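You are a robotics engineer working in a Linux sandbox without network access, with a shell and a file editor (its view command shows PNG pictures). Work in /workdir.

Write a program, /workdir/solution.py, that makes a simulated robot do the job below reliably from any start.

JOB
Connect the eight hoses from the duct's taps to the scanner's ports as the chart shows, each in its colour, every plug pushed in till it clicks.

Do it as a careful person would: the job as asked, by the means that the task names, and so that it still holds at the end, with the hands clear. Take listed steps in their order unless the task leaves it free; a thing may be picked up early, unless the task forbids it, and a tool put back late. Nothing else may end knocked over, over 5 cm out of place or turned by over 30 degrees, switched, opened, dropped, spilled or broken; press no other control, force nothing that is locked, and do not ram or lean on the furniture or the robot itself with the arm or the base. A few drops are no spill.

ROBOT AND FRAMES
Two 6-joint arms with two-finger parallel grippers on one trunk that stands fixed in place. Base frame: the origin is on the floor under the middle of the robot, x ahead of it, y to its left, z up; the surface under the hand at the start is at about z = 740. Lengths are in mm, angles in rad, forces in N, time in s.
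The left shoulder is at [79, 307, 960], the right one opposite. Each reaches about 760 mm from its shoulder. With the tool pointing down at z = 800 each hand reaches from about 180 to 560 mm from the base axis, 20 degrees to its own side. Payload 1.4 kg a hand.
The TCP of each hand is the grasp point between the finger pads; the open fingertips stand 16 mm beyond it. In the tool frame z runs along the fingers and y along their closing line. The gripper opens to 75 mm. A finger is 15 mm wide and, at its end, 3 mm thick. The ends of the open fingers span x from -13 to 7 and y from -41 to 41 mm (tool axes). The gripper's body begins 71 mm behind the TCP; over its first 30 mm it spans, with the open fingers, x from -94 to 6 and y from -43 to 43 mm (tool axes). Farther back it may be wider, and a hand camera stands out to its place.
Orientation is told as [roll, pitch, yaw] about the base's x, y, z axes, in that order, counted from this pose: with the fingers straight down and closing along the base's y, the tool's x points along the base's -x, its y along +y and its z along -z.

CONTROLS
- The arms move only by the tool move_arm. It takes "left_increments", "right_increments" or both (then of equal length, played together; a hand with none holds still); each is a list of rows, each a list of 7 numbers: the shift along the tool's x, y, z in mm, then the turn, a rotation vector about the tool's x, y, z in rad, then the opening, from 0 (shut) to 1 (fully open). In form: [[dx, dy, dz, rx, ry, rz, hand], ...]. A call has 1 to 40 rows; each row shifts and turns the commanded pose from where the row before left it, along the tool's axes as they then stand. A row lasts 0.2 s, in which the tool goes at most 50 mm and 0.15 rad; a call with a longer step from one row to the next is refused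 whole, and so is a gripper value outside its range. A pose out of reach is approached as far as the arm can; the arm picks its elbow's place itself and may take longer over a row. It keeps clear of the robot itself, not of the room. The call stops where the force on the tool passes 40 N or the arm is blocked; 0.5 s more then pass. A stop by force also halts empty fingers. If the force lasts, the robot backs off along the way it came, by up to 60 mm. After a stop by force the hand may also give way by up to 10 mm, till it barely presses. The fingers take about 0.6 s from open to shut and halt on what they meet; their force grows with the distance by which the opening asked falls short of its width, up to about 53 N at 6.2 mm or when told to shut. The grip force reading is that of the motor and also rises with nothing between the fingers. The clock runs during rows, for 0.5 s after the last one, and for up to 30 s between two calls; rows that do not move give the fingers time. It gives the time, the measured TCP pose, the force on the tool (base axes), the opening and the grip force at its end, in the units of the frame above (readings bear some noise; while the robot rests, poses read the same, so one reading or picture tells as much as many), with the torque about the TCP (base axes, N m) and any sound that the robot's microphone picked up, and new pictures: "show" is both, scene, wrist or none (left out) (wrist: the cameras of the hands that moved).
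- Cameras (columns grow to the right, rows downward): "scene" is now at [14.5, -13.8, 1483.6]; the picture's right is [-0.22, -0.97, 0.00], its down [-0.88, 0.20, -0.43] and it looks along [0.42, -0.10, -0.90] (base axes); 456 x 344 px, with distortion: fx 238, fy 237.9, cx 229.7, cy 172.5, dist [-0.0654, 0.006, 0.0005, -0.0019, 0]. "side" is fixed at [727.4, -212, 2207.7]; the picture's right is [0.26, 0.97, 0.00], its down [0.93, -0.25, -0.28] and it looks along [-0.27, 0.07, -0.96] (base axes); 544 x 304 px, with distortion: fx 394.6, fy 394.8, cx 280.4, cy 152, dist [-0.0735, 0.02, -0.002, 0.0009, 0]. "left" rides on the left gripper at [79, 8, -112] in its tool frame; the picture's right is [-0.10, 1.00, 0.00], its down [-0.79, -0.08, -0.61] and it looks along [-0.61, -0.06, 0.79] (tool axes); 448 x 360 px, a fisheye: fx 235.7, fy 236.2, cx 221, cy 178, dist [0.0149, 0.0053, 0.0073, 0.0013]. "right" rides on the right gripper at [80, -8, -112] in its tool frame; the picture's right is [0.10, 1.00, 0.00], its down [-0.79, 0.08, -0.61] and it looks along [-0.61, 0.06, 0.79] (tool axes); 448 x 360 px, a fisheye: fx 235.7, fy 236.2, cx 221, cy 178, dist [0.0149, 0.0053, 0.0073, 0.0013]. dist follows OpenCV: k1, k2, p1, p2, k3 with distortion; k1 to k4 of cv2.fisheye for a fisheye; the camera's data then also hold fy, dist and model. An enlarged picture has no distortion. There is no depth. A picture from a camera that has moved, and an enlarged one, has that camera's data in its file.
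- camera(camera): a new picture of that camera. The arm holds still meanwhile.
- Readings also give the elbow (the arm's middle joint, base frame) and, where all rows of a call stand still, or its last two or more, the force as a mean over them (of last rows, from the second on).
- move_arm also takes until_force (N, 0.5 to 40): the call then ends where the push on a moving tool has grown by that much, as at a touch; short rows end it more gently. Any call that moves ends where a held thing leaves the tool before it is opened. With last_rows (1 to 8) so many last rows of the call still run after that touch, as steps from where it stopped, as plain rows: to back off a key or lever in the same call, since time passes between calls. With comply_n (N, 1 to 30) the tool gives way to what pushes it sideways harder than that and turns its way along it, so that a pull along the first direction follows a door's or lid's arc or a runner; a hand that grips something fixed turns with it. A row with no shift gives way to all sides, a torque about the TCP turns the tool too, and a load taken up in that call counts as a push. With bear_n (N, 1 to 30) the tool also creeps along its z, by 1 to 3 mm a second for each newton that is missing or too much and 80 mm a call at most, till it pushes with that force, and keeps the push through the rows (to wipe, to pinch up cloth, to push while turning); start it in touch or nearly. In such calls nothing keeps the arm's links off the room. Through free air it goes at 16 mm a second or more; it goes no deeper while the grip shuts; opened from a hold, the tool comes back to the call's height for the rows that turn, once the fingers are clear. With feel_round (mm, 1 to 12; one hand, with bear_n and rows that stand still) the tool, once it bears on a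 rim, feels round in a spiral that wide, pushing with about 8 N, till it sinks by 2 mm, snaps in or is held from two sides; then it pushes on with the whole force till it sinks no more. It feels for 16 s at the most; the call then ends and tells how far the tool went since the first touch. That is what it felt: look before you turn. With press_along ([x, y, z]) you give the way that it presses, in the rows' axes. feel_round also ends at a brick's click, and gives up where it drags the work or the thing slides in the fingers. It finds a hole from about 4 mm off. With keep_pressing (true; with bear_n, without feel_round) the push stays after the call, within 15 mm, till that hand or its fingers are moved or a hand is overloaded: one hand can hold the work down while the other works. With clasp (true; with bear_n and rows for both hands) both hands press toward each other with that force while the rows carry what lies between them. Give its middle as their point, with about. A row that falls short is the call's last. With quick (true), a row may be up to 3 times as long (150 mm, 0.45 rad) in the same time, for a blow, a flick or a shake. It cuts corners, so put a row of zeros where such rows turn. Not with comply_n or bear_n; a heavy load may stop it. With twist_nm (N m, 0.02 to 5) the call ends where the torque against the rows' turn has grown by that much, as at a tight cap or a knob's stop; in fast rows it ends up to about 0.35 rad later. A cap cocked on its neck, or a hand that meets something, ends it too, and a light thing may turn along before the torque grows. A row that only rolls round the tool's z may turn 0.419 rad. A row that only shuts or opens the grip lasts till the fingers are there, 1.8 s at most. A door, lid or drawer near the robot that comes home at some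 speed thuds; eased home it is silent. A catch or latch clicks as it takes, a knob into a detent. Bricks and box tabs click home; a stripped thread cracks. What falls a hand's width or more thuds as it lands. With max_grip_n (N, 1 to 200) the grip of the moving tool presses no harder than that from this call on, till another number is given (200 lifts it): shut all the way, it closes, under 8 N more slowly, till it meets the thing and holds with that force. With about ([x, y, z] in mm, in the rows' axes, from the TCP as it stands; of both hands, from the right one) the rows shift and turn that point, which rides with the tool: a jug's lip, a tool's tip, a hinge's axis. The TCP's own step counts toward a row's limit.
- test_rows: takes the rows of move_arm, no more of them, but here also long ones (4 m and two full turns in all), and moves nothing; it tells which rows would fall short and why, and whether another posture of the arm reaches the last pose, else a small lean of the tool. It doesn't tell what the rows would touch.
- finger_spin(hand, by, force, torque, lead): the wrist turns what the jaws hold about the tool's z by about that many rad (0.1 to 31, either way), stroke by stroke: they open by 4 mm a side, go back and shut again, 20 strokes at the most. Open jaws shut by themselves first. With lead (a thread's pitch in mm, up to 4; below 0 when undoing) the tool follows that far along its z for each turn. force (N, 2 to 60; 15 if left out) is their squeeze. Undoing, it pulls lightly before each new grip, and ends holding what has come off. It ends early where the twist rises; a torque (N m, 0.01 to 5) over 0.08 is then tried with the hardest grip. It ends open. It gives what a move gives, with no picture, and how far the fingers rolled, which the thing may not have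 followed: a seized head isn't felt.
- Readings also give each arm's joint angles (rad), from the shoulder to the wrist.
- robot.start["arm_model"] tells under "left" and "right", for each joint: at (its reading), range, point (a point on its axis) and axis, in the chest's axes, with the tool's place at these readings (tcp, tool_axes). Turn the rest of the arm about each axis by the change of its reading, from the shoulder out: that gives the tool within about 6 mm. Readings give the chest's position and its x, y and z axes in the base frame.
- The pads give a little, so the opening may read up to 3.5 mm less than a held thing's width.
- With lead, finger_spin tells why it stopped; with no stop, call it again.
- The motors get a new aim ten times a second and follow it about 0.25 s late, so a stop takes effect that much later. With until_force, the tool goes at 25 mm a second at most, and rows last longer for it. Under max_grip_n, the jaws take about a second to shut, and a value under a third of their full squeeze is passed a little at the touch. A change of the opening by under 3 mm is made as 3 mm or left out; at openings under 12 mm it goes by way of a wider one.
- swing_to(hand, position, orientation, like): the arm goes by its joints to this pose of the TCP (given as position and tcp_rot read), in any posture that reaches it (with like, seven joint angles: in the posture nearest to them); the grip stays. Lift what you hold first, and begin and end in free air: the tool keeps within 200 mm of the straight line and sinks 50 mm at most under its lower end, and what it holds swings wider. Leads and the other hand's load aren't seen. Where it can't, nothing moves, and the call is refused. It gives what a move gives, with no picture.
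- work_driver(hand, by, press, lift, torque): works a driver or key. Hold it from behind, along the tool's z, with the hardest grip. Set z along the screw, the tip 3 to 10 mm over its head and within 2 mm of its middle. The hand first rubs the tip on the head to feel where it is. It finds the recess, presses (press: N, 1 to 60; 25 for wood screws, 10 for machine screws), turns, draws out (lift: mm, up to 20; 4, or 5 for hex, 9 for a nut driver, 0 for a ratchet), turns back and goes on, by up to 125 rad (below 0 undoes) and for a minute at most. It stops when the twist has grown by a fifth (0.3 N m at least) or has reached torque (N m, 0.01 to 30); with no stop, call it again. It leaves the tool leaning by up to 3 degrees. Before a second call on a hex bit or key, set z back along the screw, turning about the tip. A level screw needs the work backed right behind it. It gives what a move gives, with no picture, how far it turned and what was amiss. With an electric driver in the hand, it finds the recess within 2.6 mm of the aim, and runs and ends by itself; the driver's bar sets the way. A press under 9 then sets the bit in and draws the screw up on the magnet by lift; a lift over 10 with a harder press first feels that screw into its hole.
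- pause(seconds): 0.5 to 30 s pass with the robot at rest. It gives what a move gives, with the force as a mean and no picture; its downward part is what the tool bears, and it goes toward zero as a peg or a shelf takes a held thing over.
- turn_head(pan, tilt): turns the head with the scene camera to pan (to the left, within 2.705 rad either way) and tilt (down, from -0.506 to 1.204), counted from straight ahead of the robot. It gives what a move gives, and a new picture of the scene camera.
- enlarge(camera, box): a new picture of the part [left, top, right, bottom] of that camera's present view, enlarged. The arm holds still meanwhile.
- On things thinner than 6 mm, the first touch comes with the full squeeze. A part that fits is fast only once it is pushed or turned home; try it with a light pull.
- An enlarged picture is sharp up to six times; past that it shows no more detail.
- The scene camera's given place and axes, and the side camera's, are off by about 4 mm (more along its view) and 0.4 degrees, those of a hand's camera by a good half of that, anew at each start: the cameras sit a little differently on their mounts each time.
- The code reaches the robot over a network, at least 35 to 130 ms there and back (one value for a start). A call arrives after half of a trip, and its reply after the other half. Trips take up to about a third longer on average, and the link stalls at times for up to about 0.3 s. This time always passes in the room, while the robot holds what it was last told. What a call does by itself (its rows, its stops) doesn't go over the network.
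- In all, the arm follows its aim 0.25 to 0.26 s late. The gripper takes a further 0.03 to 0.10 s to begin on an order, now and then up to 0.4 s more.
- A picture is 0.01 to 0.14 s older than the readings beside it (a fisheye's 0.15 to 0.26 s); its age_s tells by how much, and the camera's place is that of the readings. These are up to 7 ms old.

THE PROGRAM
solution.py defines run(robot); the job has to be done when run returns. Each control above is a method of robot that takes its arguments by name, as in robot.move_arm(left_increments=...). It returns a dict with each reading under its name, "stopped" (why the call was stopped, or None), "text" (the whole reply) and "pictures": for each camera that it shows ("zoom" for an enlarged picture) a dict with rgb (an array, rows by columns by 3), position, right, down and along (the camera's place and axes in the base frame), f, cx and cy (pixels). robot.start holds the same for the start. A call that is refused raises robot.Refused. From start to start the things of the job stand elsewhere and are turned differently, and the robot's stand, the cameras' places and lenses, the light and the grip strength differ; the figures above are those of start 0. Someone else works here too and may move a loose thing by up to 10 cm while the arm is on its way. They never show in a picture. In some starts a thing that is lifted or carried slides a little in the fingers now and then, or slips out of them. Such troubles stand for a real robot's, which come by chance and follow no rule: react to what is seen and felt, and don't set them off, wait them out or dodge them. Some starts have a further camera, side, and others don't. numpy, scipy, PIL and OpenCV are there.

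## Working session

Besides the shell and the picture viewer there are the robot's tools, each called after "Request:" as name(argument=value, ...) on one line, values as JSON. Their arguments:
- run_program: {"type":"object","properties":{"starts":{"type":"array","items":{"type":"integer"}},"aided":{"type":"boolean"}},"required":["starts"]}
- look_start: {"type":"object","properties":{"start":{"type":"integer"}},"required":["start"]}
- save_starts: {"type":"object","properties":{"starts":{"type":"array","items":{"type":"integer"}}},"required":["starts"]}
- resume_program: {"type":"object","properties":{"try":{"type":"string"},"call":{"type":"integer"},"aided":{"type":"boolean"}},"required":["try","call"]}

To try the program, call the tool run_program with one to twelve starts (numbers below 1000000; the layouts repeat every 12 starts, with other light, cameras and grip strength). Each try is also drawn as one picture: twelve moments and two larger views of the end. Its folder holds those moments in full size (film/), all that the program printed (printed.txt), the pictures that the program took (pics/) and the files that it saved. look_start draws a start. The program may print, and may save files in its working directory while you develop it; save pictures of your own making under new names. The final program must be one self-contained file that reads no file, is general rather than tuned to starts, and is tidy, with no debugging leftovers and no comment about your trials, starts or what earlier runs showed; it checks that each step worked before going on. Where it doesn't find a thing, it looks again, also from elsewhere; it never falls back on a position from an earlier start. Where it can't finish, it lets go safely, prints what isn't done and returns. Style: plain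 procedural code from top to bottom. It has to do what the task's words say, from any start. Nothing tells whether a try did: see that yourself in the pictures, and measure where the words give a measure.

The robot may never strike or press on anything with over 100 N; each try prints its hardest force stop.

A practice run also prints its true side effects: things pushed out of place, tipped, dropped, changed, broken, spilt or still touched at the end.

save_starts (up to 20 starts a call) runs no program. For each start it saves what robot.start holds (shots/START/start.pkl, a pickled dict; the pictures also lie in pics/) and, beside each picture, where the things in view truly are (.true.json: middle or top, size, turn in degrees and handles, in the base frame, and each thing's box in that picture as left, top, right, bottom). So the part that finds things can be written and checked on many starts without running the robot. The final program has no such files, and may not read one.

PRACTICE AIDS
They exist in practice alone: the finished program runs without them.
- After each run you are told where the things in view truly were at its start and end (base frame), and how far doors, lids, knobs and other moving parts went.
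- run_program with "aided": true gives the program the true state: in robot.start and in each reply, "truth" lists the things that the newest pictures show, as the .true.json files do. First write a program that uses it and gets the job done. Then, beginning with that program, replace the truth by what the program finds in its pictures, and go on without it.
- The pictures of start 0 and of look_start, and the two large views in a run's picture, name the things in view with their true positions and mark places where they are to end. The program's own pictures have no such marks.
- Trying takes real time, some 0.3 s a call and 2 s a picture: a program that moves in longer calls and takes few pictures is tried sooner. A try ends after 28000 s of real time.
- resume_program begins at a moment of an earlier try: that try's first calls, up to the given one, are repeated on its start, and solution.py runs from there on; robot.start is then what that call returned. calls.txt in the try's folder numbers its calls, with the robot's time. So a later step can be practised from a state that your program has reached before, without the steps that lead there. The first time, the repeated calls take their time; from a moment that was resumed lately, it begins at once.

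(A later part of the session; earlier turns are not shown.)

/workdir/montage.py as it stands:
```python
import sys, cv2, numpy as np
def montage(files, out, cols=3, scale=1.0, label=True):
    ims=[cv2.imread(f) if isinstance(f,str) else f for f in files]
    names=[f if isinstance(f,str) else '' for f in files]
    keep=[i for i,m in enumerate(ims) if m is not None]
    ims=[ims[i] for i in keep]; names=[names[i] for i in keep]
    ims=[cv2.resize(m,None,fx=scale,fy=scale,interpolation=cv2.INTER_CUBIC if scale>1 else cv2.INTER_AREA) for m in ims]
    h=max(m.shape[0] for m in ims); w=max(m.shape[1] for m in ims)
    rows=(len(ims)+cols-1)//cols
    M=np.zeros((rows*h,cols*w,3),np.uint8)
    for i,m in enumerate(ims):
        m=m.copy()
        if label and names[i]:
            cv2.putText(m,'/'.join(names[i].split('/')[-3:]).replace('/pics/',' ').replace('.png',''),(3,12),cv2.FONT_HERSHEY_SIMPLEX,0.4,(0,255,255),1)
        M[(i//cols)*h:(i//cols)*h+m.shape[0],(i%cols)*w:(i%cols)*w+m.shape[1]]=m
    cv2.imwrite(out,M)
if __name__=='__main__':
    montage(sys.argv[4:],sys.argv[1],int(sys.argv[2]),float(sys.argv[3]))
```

```bash
cd /workdir && show(){ echo "## $1"; awk -v a=$2 -v b=$3 '$1>=a && $1<=b' runs/042_start$1/out.txt | grep -v checkpoint | cut -c1-4,12-190; }; show 0 472 562; show 5 159 183; show 10 770 796; show 11 275 296; show 9 584 607
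```

```text
## 0
 472 ====== ('G', '8', 'blue')
 475   parked left [ 1. -1. -6.  5.  2.  1.]
 476   parked right [-3.  6. -2. -0. -2.  1.]
 481 choices (538 -425 b67 s0: 14.6)
 481 hose at [ 501. -527.  747.] 75 10 0.464
 486   move r [ 516. -533.  743.] err [ 0.4 -2.6 16.1] [-0.1 -0.1 -0.1] sag [ -2  22  11 -15   1   1] F [0.8, 0.1, 8.0]
 487 pinched 3.8 [ 9.74 -4.9  -4.19]
 488   move r [ 525. -537.  798.] err [-5.9  2.3 -7. ] [0.8 1.7 0. ] sag [-2 -6  1 -3  1  1] F [0.4, -0.2, -0.6]
 496   parked right [-2.  6.  6.  4.  0.  1.]
 501 choices (358 -478 b71 s0: 1.0) (442 -560 b28 s0: 2.3)
 504 lying r [ 354. -496.  737.] pin -9.1 y 2.5 dep 92.0 th 52.6 side 0.6 roll -6 mis 0.00 q 0.00 w 27.2
 506 lying r [ 354. -495.  735.] pin 8.4 y -0.8 dep 33.5 th 52.4 side 0.2 roll -1 mis 0.00 q 0.85 w 27.2
 509 lying r [ 356. -493.  737.] pin 11.2 y -0.2 dep 12.4 th 62.9 side 0.7 roll -0 mis 0.00 q 0.89 w 27.4
 511   move r [ 353. -500.  749.] err [ 1.4 -1.8 11.3] [-0.2  0.1 -0.3] sag [ -2  21   1 -18   5   1] F [-0.8, 1.8, 5.4]
 512 lying r [ 354. -491.  735.] pin 9.0 y -4.8 dep 25.3 th 55.4 side -3.1 roll -0 mis 0.00 q 0.87 w 27.4
 514   move r [ 352. -498.  747.] err [ 2.9 -3.2  9.1] [-0.3 -0.6 -0.1] sag [ -1  10   3 -17  -4   1] F [-1.8, 1.4, 4.4]
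 515 lying r [ 355. -491.  736.] pin 9.9 y -2.8 dep 20.9 th 57.5 side -2.0 roll -1 mis 0.00 q 0.89 w 27.4
 515 TROUBLE the fingers do not get down to the plug
 516 ====== ('G', '8', 'blue')
 519   parked right [-3.  1.  2.  7.  4.  1.]
 524 choices (442 -559 b29 s0: 2.3) (358 -476 b74 s0: 3.5)
 527 lying r [ 441. -578.  744.] pin -0.9 y 15.4 dep 85.0 th 53.0 side -0.8 roll -22 mis 0.00 q 0.00 w 27.2
 529 lying r [ 441. -579.  743.] pin 7.2 y -3.1 dep 32.5 th 54.4 side 1.9 roll 2 mis 0.00 q 0.85 w 27.2
 530   move r [ 435. -582.  775.] err [-3.   4.9 -7.1] [ 1.3  0.7 -0.1] sag [ 0 -7 -5 11  0  2] F [-0.1, -1.6, -0.5]
 532 lying r [ 442. -576.  744.] pin 9.2 y -5.1 dep 19.4 th 56.3 side -0.5 roll 2 mis 0.00 q 0.88 w 27.2
 534   move r [ 436. -579.  756.] err [ 3.  -6.2  6.9] [-1.3 -1.   0.2] sag [-2 -2  4  5 -3 -1] F [0.1, 0.4, 0.5]
 535 lying r [ 442. -579.  745.] pin 6.2 y -5.3 dep 17.5 th 58.3 side 0.7 roll 2 mis 0.00 q 0.88 w 27.2
 538 lying r [ 443. -578.  745.] pin 8.9 y -4.9 dep 18.5 th 61.0 side -0.1 roll 4 mis 0.00 q 0.87 w 27.2
 538 TROUBLE the fingers do not get down to the plug
 539 ====== ('G', '8', 'blue')
 542   parked right [-2. -2.  6.  4.  1.  4.]
 547 choices (358 -476 b74 s0: 3.4) (443 -560 b28 s0: 4.8)
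 550 lying r [ 354. -495.  737.] pin -11.4 y 2.9 dep 91.6 th 52.0 side 1.1 roll -6 mis 0.00 q 0.00 w 27.2
 552 lying r [ 354. -493.  735.] pin 9.9 y -0.6 dep 35.1 th 52.8 side 0.1 roll -3 mis 0.00 q 0.86 w 27.2
 555 lying r [ 357. -490.  736.] pin 11.8 y 0.3 dep 14.8 th 59.4 side 0.5 roll -1 mis 0.00 q 0.90 w 27.2
 557   move r [ 355. -497.  748.] err [ 3.  -2.6  9. ] [-0.6 -0.1 -0.3] sag [  1  14   2 -10   1   5] F [-0.8, 1.5, 4.1]
 558 lying r [ 355. -489.  736.] pin 8.5 y -5.3 dep 21.3 th 58.2 side -0.1 roll -1 mis 0.00 q 0.87 w 27.2
 560   move r [ 353. -496.  747.] err [ 2.3 -3.7 10.6] [-0.3 -0.6 -0.1] sag [  0   9   4 -17   0  -2] F [-1.2, 2.8, 3.7]
 561 lying r [ 355. -490.  736.] pin 9.0 y -4.3 dep 22.7 th 56.8 side 0.0 roll -1 mis 0.00 q 0.88 w 27.4
 561 TROUBLE the fingers do not get down to the plug
 562 ====== ('G', '8', 'blue')
## 5
 159 ====== ('B', '1', 'red')
 162   parked left [ 3.  5.  2. -7.  2. -2.]
 163   parked right [-1.  6.  3. -7. -3.  0.]
 168 choices (369 89 b242 s0: 0.6)
 171 lying l [372.  85. 751.] pin 11.2 y -4.3 dep 77.5 th 56.3 side -2.6 roll 4 mis 0.00 q 0.00 w 25.9
 173 lying l [372.  87. 753.] pin 5.4 y 0.2 dep 29.9 th 59.6 side 0.8 roll -0 mis 0.00 q 0.89 w 25.9
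 176 lying l [374.  91. 754.] pin 3.4 y 0.6 dep 12.3 th 57.4 side -0.4 roll 0 mis 0.00 q 0.92 w 25.9
 179 lying l [373.  89. 754.] pin 8.4 y 3.3 dep 15.9 th 55.6 side -0.3 roll 1 mis 0.00 q 0.89 w 25.9
 182 lying l [373.  89. 754.] pin 8.5 y 5.4 dep 13.8 th 58.3 side 0.0 roll 1 mis 0.00 q 0.88 w 25.9
 182 TROUBLE the fingers do not get down to the plug
 183 ====== ('B', '1', 'red')
## 10
 776   parked right [ 0. -5.  6.  0.  5. -1.]
 781 choices (459 -469 b57 s0: 3.4)
 784 lying r [ 471. -459.  744.] pin 25.1 y 7.9 dep 84.4 th 57.2 side -7.6 roll -7 mis 0.00 q 0.00 w 26.5
 786 lying r [ 473. -459.  745.] pin 5.5 y 5.4 dep 31.8 th 61.9 side -0.7 roll -3 mis 0.00 q 0.88 w 26.5
 789 lying r [ 474. -463.  746.] pin 4.9 y -1.7 dep 18.2 th 59.8 side -0.4 roll -2 mis 0.00 q 0.88 w 26.5
 791   move r [ 470. -470.  757.] err [ 6.7 -2.5 11. ] [-0.8 -1.2 -0.1] sag [-2  6 -4 -4 -5  2] F [-2.5, 1.9, 2.0]
 792 lying r [ 476. -462.  746.] pin 7.9 y -5.5 dep 22.7 th 59.3 side 4.1 roll -4 mis 0.00 q 0.84 w 26.5
 795 lying r [ 478. -465.  745.] pin 6.3 y -0.1 dep 17.8 th 61.4 side 0.2 roll -2 mis 0.00 q 0.84 w 26.5
 795 TROUBLE the fingers do not get down to the plug
 796 ====== ('H', '6', 'blue')
## 11
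 276   parked left [-0.  5.  9. -6. -4.  1.]
 281 choices (614 395 b322 s-12: 3.1)
 284 lying l [614. 381. 734.] pin 20.3 y 10.4 dep 94.2 th 53.9 side -8.9 roll -2 mis 0.00 q 0.00 w 27.2
 286 lying l [616. 381. 738.] pin 6.8 y -3.1 dep 28.8 th 53.8 side -12.5 roll 0 mis 0.00 q 0.85 w 27.2
 289 lying l [616. 382. 739.] pin 6.2 y 4.1 dep 18.5 th 54.7 side -12.0 roll 1 mis 0.00 q 0.86 w 27.2
 291   move l [613. 387. 751.] err [ 5.   2.2 10.7] [ 0.5 -1.5  0.1] sag [ 0 15 -8  1  3  0] F [-0.1, -0.1, 0.9]
 292 lying l [616. 382. 738.] pin 6.3 y 6.4 dep 22.9 th 57.4 side -12.1 roll 3 mis 0.00 q 0.85 w 27.2
 294   move l [612. 386. 751.] err [ 6.2  1.7 13.9] [ 0.6 -1.5 -0.1] sag [ -1  -2  11 -15   4   5] F [-2.3, -0.1, 1.2]
 295 lying l [616. 382. 739.] pin 6.2 y 6.6 dep 25.4 th 60.2 side -11.6 roll 2 mis 0.00 q 0.90 w 27.2
 295 TROUBLE the fingers do not get down to the plug
 296 ====== ('A', '3', 'red')
## 9
 584 ====== ('E', '7', 'blue')
 587   parked left [-0. -1.  7.  2. -1. -5.]
 592 choices (432 -402 b273 s0: 2.8) (541 -344 b69 s0: 11.0)
 595 lying r [ 432. -407.  746.] pin 13.6 y 0.8 dep 83.4 th 54.2 side -5.2 roll -6 mis 0.00 q 0.00 w 26.9
 597 lying r [ 432. -407.  749.] pin 4.9 y 0.2 dep 28.5 th 57.2 side -0.5 roll -0 mis 0.00 q 0.83 w 26.9
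 599   move r [ 431. -399.  761.] err [ 3.3 -1.8  8.9] [-0.8 -0.2  0.1] sag [  0  12   3 -12   5   3] F [-2.7, 0.6, 4.2]
 600 lying r [ 432. -404.  750.] pin 2.2 y 2.1 dep 19.5 th 61.5 side -0.7 roll 1 mis 0.00 q 0.88 w 26.9
 602   move r [ 431. -397.  762.] err [ 3.8 -1.3  9.3] [-0.7 -0.8  0.2] sag [ 0 11 -3 -9 10  5] F [-2.1, 0.1, 3.8]
 603 lying r [ 433. -405.  751.] pin 5.0 y 3.5 dep 20.8 th 60.3 side 0.3 roll 2 mis 0.00 q 0.89 w 26.9
 605   move r [ 431. -397.  762.] err [5.3 0.8 9.8] [-0.3 -1.3  0.1] sag [ 1  7  0 -7  8  1] F [-2.6, -0.3, 2.8]
 606 lying r [ 433. -405.  750.] pin 6.6 y 5.4 dep 21.7 th 60.6 side -2.0 roll 2 mis 0.00 q 0.88 w 26.9
 606 TROUBLE the fingers do not get down to the plug
 607 ====== ('E', '7', 'blue')
```

```bash
cd /workdir && R=runs/042_start; python3 montage.py tmp/m.png 5 0.55 ${R}0/0481_table.jpg ${R}0/0501_table.jpg ${R}0/0504_lying.jpg ${R}0/0515_lying.jpg ${R}0/0538_lying.jpg ${R}10/0781_table.jpg ${R}10/0784_lying.jpg ${R}10/0795_lying.jpg ${R}9/0592_table.jpg ${R}9/0606_lying.jpg ${R}11/0281_table.jpg ${R}11/0284_lying.jpg ${R}11/0295_lying.jpg ${R}1/0714_table.jpg ${R}5/1174_table.jpg
```

```text
[ WARN:0@0.032] global loadsave.cpp:275 findDecoder imread_('runs/042_start5/1174_table.jpg'): can't open/read file: check file path/integrity
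```

View /workdir/tmp/m.png

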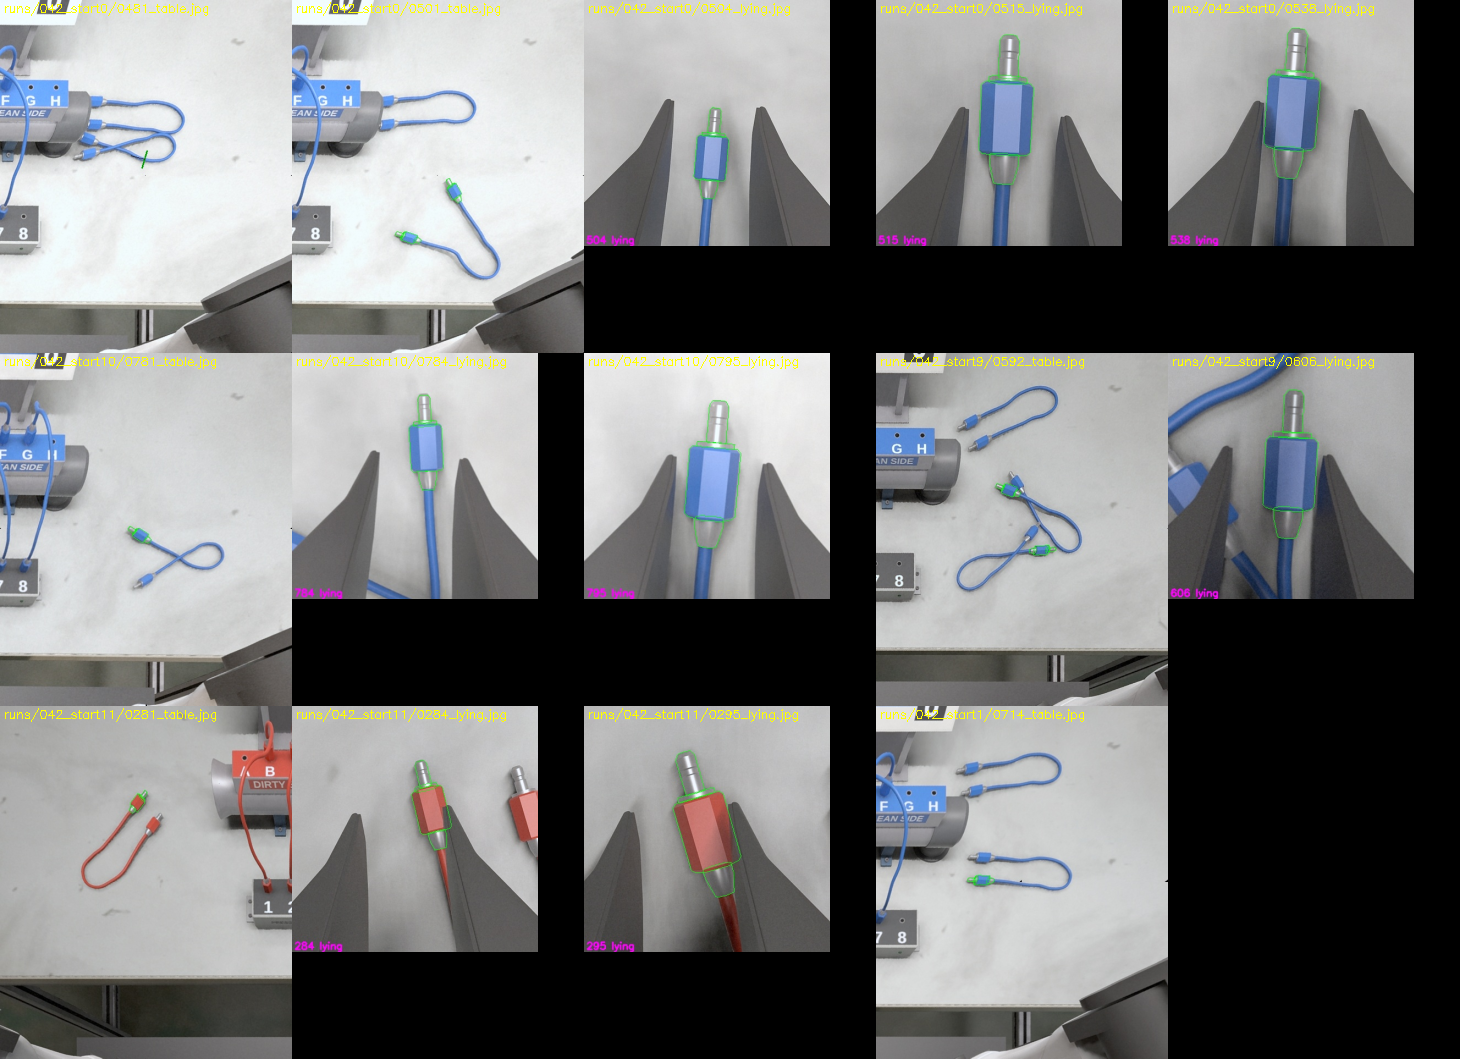

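```bash
cd /workdir && show(){ echo "## $1"; awk -v a=$2 -v b=$3 '$1>=a && $1<=b' runs/042_start$1/out.txt | grep -E "choices|hose at|TROUBLE|pinched|lying|out of reach" | cut -c1-4,12-170; }; show 1 82 170; show 1 361 480; show 9 242 256; show 9 343 545; show 11 631 644; show 5 936 1060
```

```text
## 1
  91 choices (426 143 b256 s0: 2.9) (468 134 b259 s-6: 4.8)
  94 lying l [420. 151. 738.] pin 4.2 y 10.2 dep 90.9 th 50.8 side -7.0 roll 1 mis 0.00 q 0.00 w 26.2
  96 TROUBLE the plug is not where it was seen
 105 choices (468 134 b259 s-6: 4.9) (426 143 b256 s0: 5.4)
 105 hose at [486. 213. 747.] 255 10 0.28
 111 pinched 3.4 [-7.2   1.37 -8.68]
 125 choices (427 192 b43 s0: 6.2) (441 191 b296 s-6: 11.4)
 125 hose at [441. 280. 747.] 270 10 0.156
 131 pinched 3.4 [-10.23   0.24  -8.92]
 145 choices (608 177 b293 s-6: 8.7)
 145 hose at [405. 101. 747.] 330 10 0.813
 151 pinched 3.4 [ 0.34 -0.36 -8.68]
 165 choices (368 191 b257 s0: 0.6) (314 204 b251 s0: 0.7) (610 177 b296 s-12: 10.0)
 168 lying l [359. 196. 738.] pin 7.1 y 10.4 dep 89.8 th 50.9 side -5.8 roll -3 mis 0.00 q 0.00 w 27.0
 170 lying l [363. 196. 745.] pin 6.8 y -4.6 dep 24.9 th 59.2 side 4.5 roll 7 mis 0.00 q 0.90 w 27.0
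## 1
 370 choices 
 370 hose at [677. 247. 747.] 390 48 4.067
 376 pinched 0.0 [  6.56   0.64 -11.08]
 377 TROUBLE the fingers did not close on the hose
 387 choices 
 387 hose at [695. 283. 747.] 390 48 4.814
 393 pinched 0.0 [ 8.92 -2.2  -8.26]
 394 TROUBLE the fingers did not close on the hose
 404 choices 
 404 hose at [662. 211. 747.] 300 48 3.746
 410 pinched 0.0 [ -3.48  -2.21 -10.75]
 411 TROUBLE the fingers did not close on the hose
 421 choices 
 421 hose at [675. 254. 747.] 405 48 4.971
 427 pinched 3.0 [ 6.05 -1.69 -7.98]
 441 choices (339 144 b248 s0: 0.7) (303 163 b251 s0: 0.7)
 444 TROUBLE the plug is not where it was seen
 453 choices (303 163 b251 s0: 0.7) (339 144 b248 s0: 3.2)
 456 TROUBLE the plug is not where it was seen
 465 choices (339 144 b248 s0: 3.2) (303 163 b251 s0: 3.2)
 468 TROUBLE the plug is not where it was seen
 477 choices (303 163 b251 s0: 3.2) (339 144 b248 s0: 5.7)
 480 lying l [293. 171. 740.] pin 4.6 y 10.5 dep 88.5 th 50.8 side -5.5 roll -11 mis 0.00 q 0.00 w 27.4
## 9
 251 choices (491 302 b252 s6: 2.7)
 254 TROUBLE the plug is not where it was seen
## 9
 352 choices (312 -239 b119 s-6: 4.4) (386 -380 b85 s0: 5.7) (348 -219 b118 s12: 7.1) (420 -345 b269 s0: 7.7) (485 -275 b74 s12: 12.0) (372 -323 b100 s-6: 13.4) (4
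 352 hose at [ 374. -269.  747.] 300 10 0.185
 358 pinched 3.1 [ 2.68  2.18 -6.59]
 372 choices (588 -379 b63 s0: 11.8) (521 -269 b111 s-12: 20.3)
 372 hose at [ 535. -295.  747.] 315 10 1.186
 378 pinched 4.3 [ 2.29  0.8  -5.95]
 392 choices (411 -423 b36 s0: 10.5) (486 -422 b285 s-12: 16.8) (467 -377 b302 s-6: 20.1) (407 -449 b259 s12: 24.7) (388 -442 b227 s0: 33.1)
 392 hose at [ 513. -337.  747.] 390 10 0.084
 398 pinched 3.8 [ 5.46 -5.99 -5.33]
 412 choices (465 -391 b258 s12: 27.8)
 412 hose at [ 519. -389.  747.] 90 10 0.304
 418 pinched 0.0 [10.43 -2.17 -1.4 ]
 419 TROUBLE the fingers did not close on the hose
 429 choices (465 -388 b263 s12: 23.7)
 429 hose at [ 392. -299.  747.] 0 10 0.173
 435 pinched 3.1 [-1.23 -7.34 -6.27]
 449 choices (352 -314 b99 s0: 3.9) (432 -373 b97 s-6: 8.6) (527 -310 b92 s0: 10.3) (446 -321 b79 s0: 12.7) (411 -346 b121 s-6: 12.9) (435 -404 b281 s0: 13.5)
 452 TROUBLE the plug is not where it was seen
 461 choices (352 -314 b99 s0: 6.4) (432 -373 b97 s-6: 8.6) (527 -310 b92 s0: 10.2) (446 -321 b79 s0: 12.7) (411 -346 b121 s-6: 12.8) (435 -404 b281 s0: 13.5)
 461 hose at [ 564. -390.  747.] 300 10 0.269
 467 pinched 3.1 [ 2.09 -1.62 -5.22]
 481 choices (352 -314 b99 s0: 6.4) (432 -373 b97 s-12: 9.7) (446 -321 b79 s-6: 13.2) (435 -404 b282 s0: 13.9) (411 -345 b121 s-6: 15.9)
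 481 hose at [ 509. -442.  747.] 330 10 0.163
 487 pinched 3.1 [-5.35 -6.61 -6.21]
 501 choices (352 -314 b99 s0: 6.4) (432 -372 b97 s-6: 8.6) (446 -321 b79 s0: 12.5) (412 -345 b121 s-6: 12.8) (433 -403 b281 s0: 13.2)
 501 hose at [ 361. -399.  747.] 90 10 0.321
 507 pinched 3.1 [ 9.79 -0.53 -5.67]
 521 choices (433 -402 b276 s0: 6.3) (418 -342 b116 s-6: 10.0) (540 -344 b69 s0: 18.4) (512 -414 b268 s12: 18.5)
 521 hose at [ 538. -478.  747.] 285 10 0.364
 527 pinched 3.1 [ 2.89 -2.12 -4.52]
 541 choices (353 -359 b65 s0: 0.7) (433 -404 b105 s-6: 7.8) (466 -384 b90 s0: 10.1) (456 -412 b35 s6: 10.9) (541 -344 b69 s6: 13.6) (434 -431 b233 s12: 17.5)
 544 lying r [ 345. -371.  739.] pin -6.3 y -0.4 dep 90.0 th 53.5 side -4.9 roll -5 mis 0.00 q 0.00 w 26.9
## 11
 640 choices (616 -356 b62 s0: 2.7)
 643 TROUBLE the plug is not where it was seen
## 5
 945 choices (488 -431 b93 s-12: 4.2)
 945 hose at [ 492. -523.  747.] 75 10 0.395
 951 pinched 3.4 [-4.15  1.97 -6.29]
 965 choices (407 -526 b19 s6: 6.3) (417 -548 b31 s0: 9.4)
 965 hose at [ 328. -550.  747.] 15 10 0.09
 971 pinched 3.6 [ 1.48 -2.62 -6.08]
 985 choices (336 -530 b29 s0: 4.3) (355 -557 b35 s0: 6.0)
 985 hose at [ 265. -565.  747.] 30 10 0.3
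 991 pinched 3.8 [-1.74  0.77 -6.  ]
1005 choices (525 -540 b35 s0: 9.4) (554 -496 b25 s12: 17.9)
1005 hose at [ 467. -593.  747.] 45 10 0.316
1011 pinched 3.6 [-0.67 -0.24 -5.79]
1025 choices (554 -496 b24 s12: 8.8) (361 -546 b28 s0: 9.8)
1025 hose at [ 288. -589.  747.] 30 10 0.025
1031 pinched 3.0 [-0.78  0.7  -5.49]
1045 choices (576 -539 b36 s0: 12.1)
1045 hose at [ 494. -568.  747.] 30 10 0.583
1051 pinched 3.1 [-0.32 -1.5  -5.99]
```

```bash
cd /workdir && R=runs/042_start; f(){ ls ${R}$1/*_table.jpg | awk -F/ -v a=$2 -v b=$3 '{n=$3+0; if(n>=a&&n<=b) print}'; }; python3 montage.py tmp/m.png 8 0.36 $(f 1 82 170) $(f 1 361 480) $(f 9 242 256) $(f 9 343 545) $(f 11 631 644) $(f 5 936 1060)
```

```text
(no output)
```

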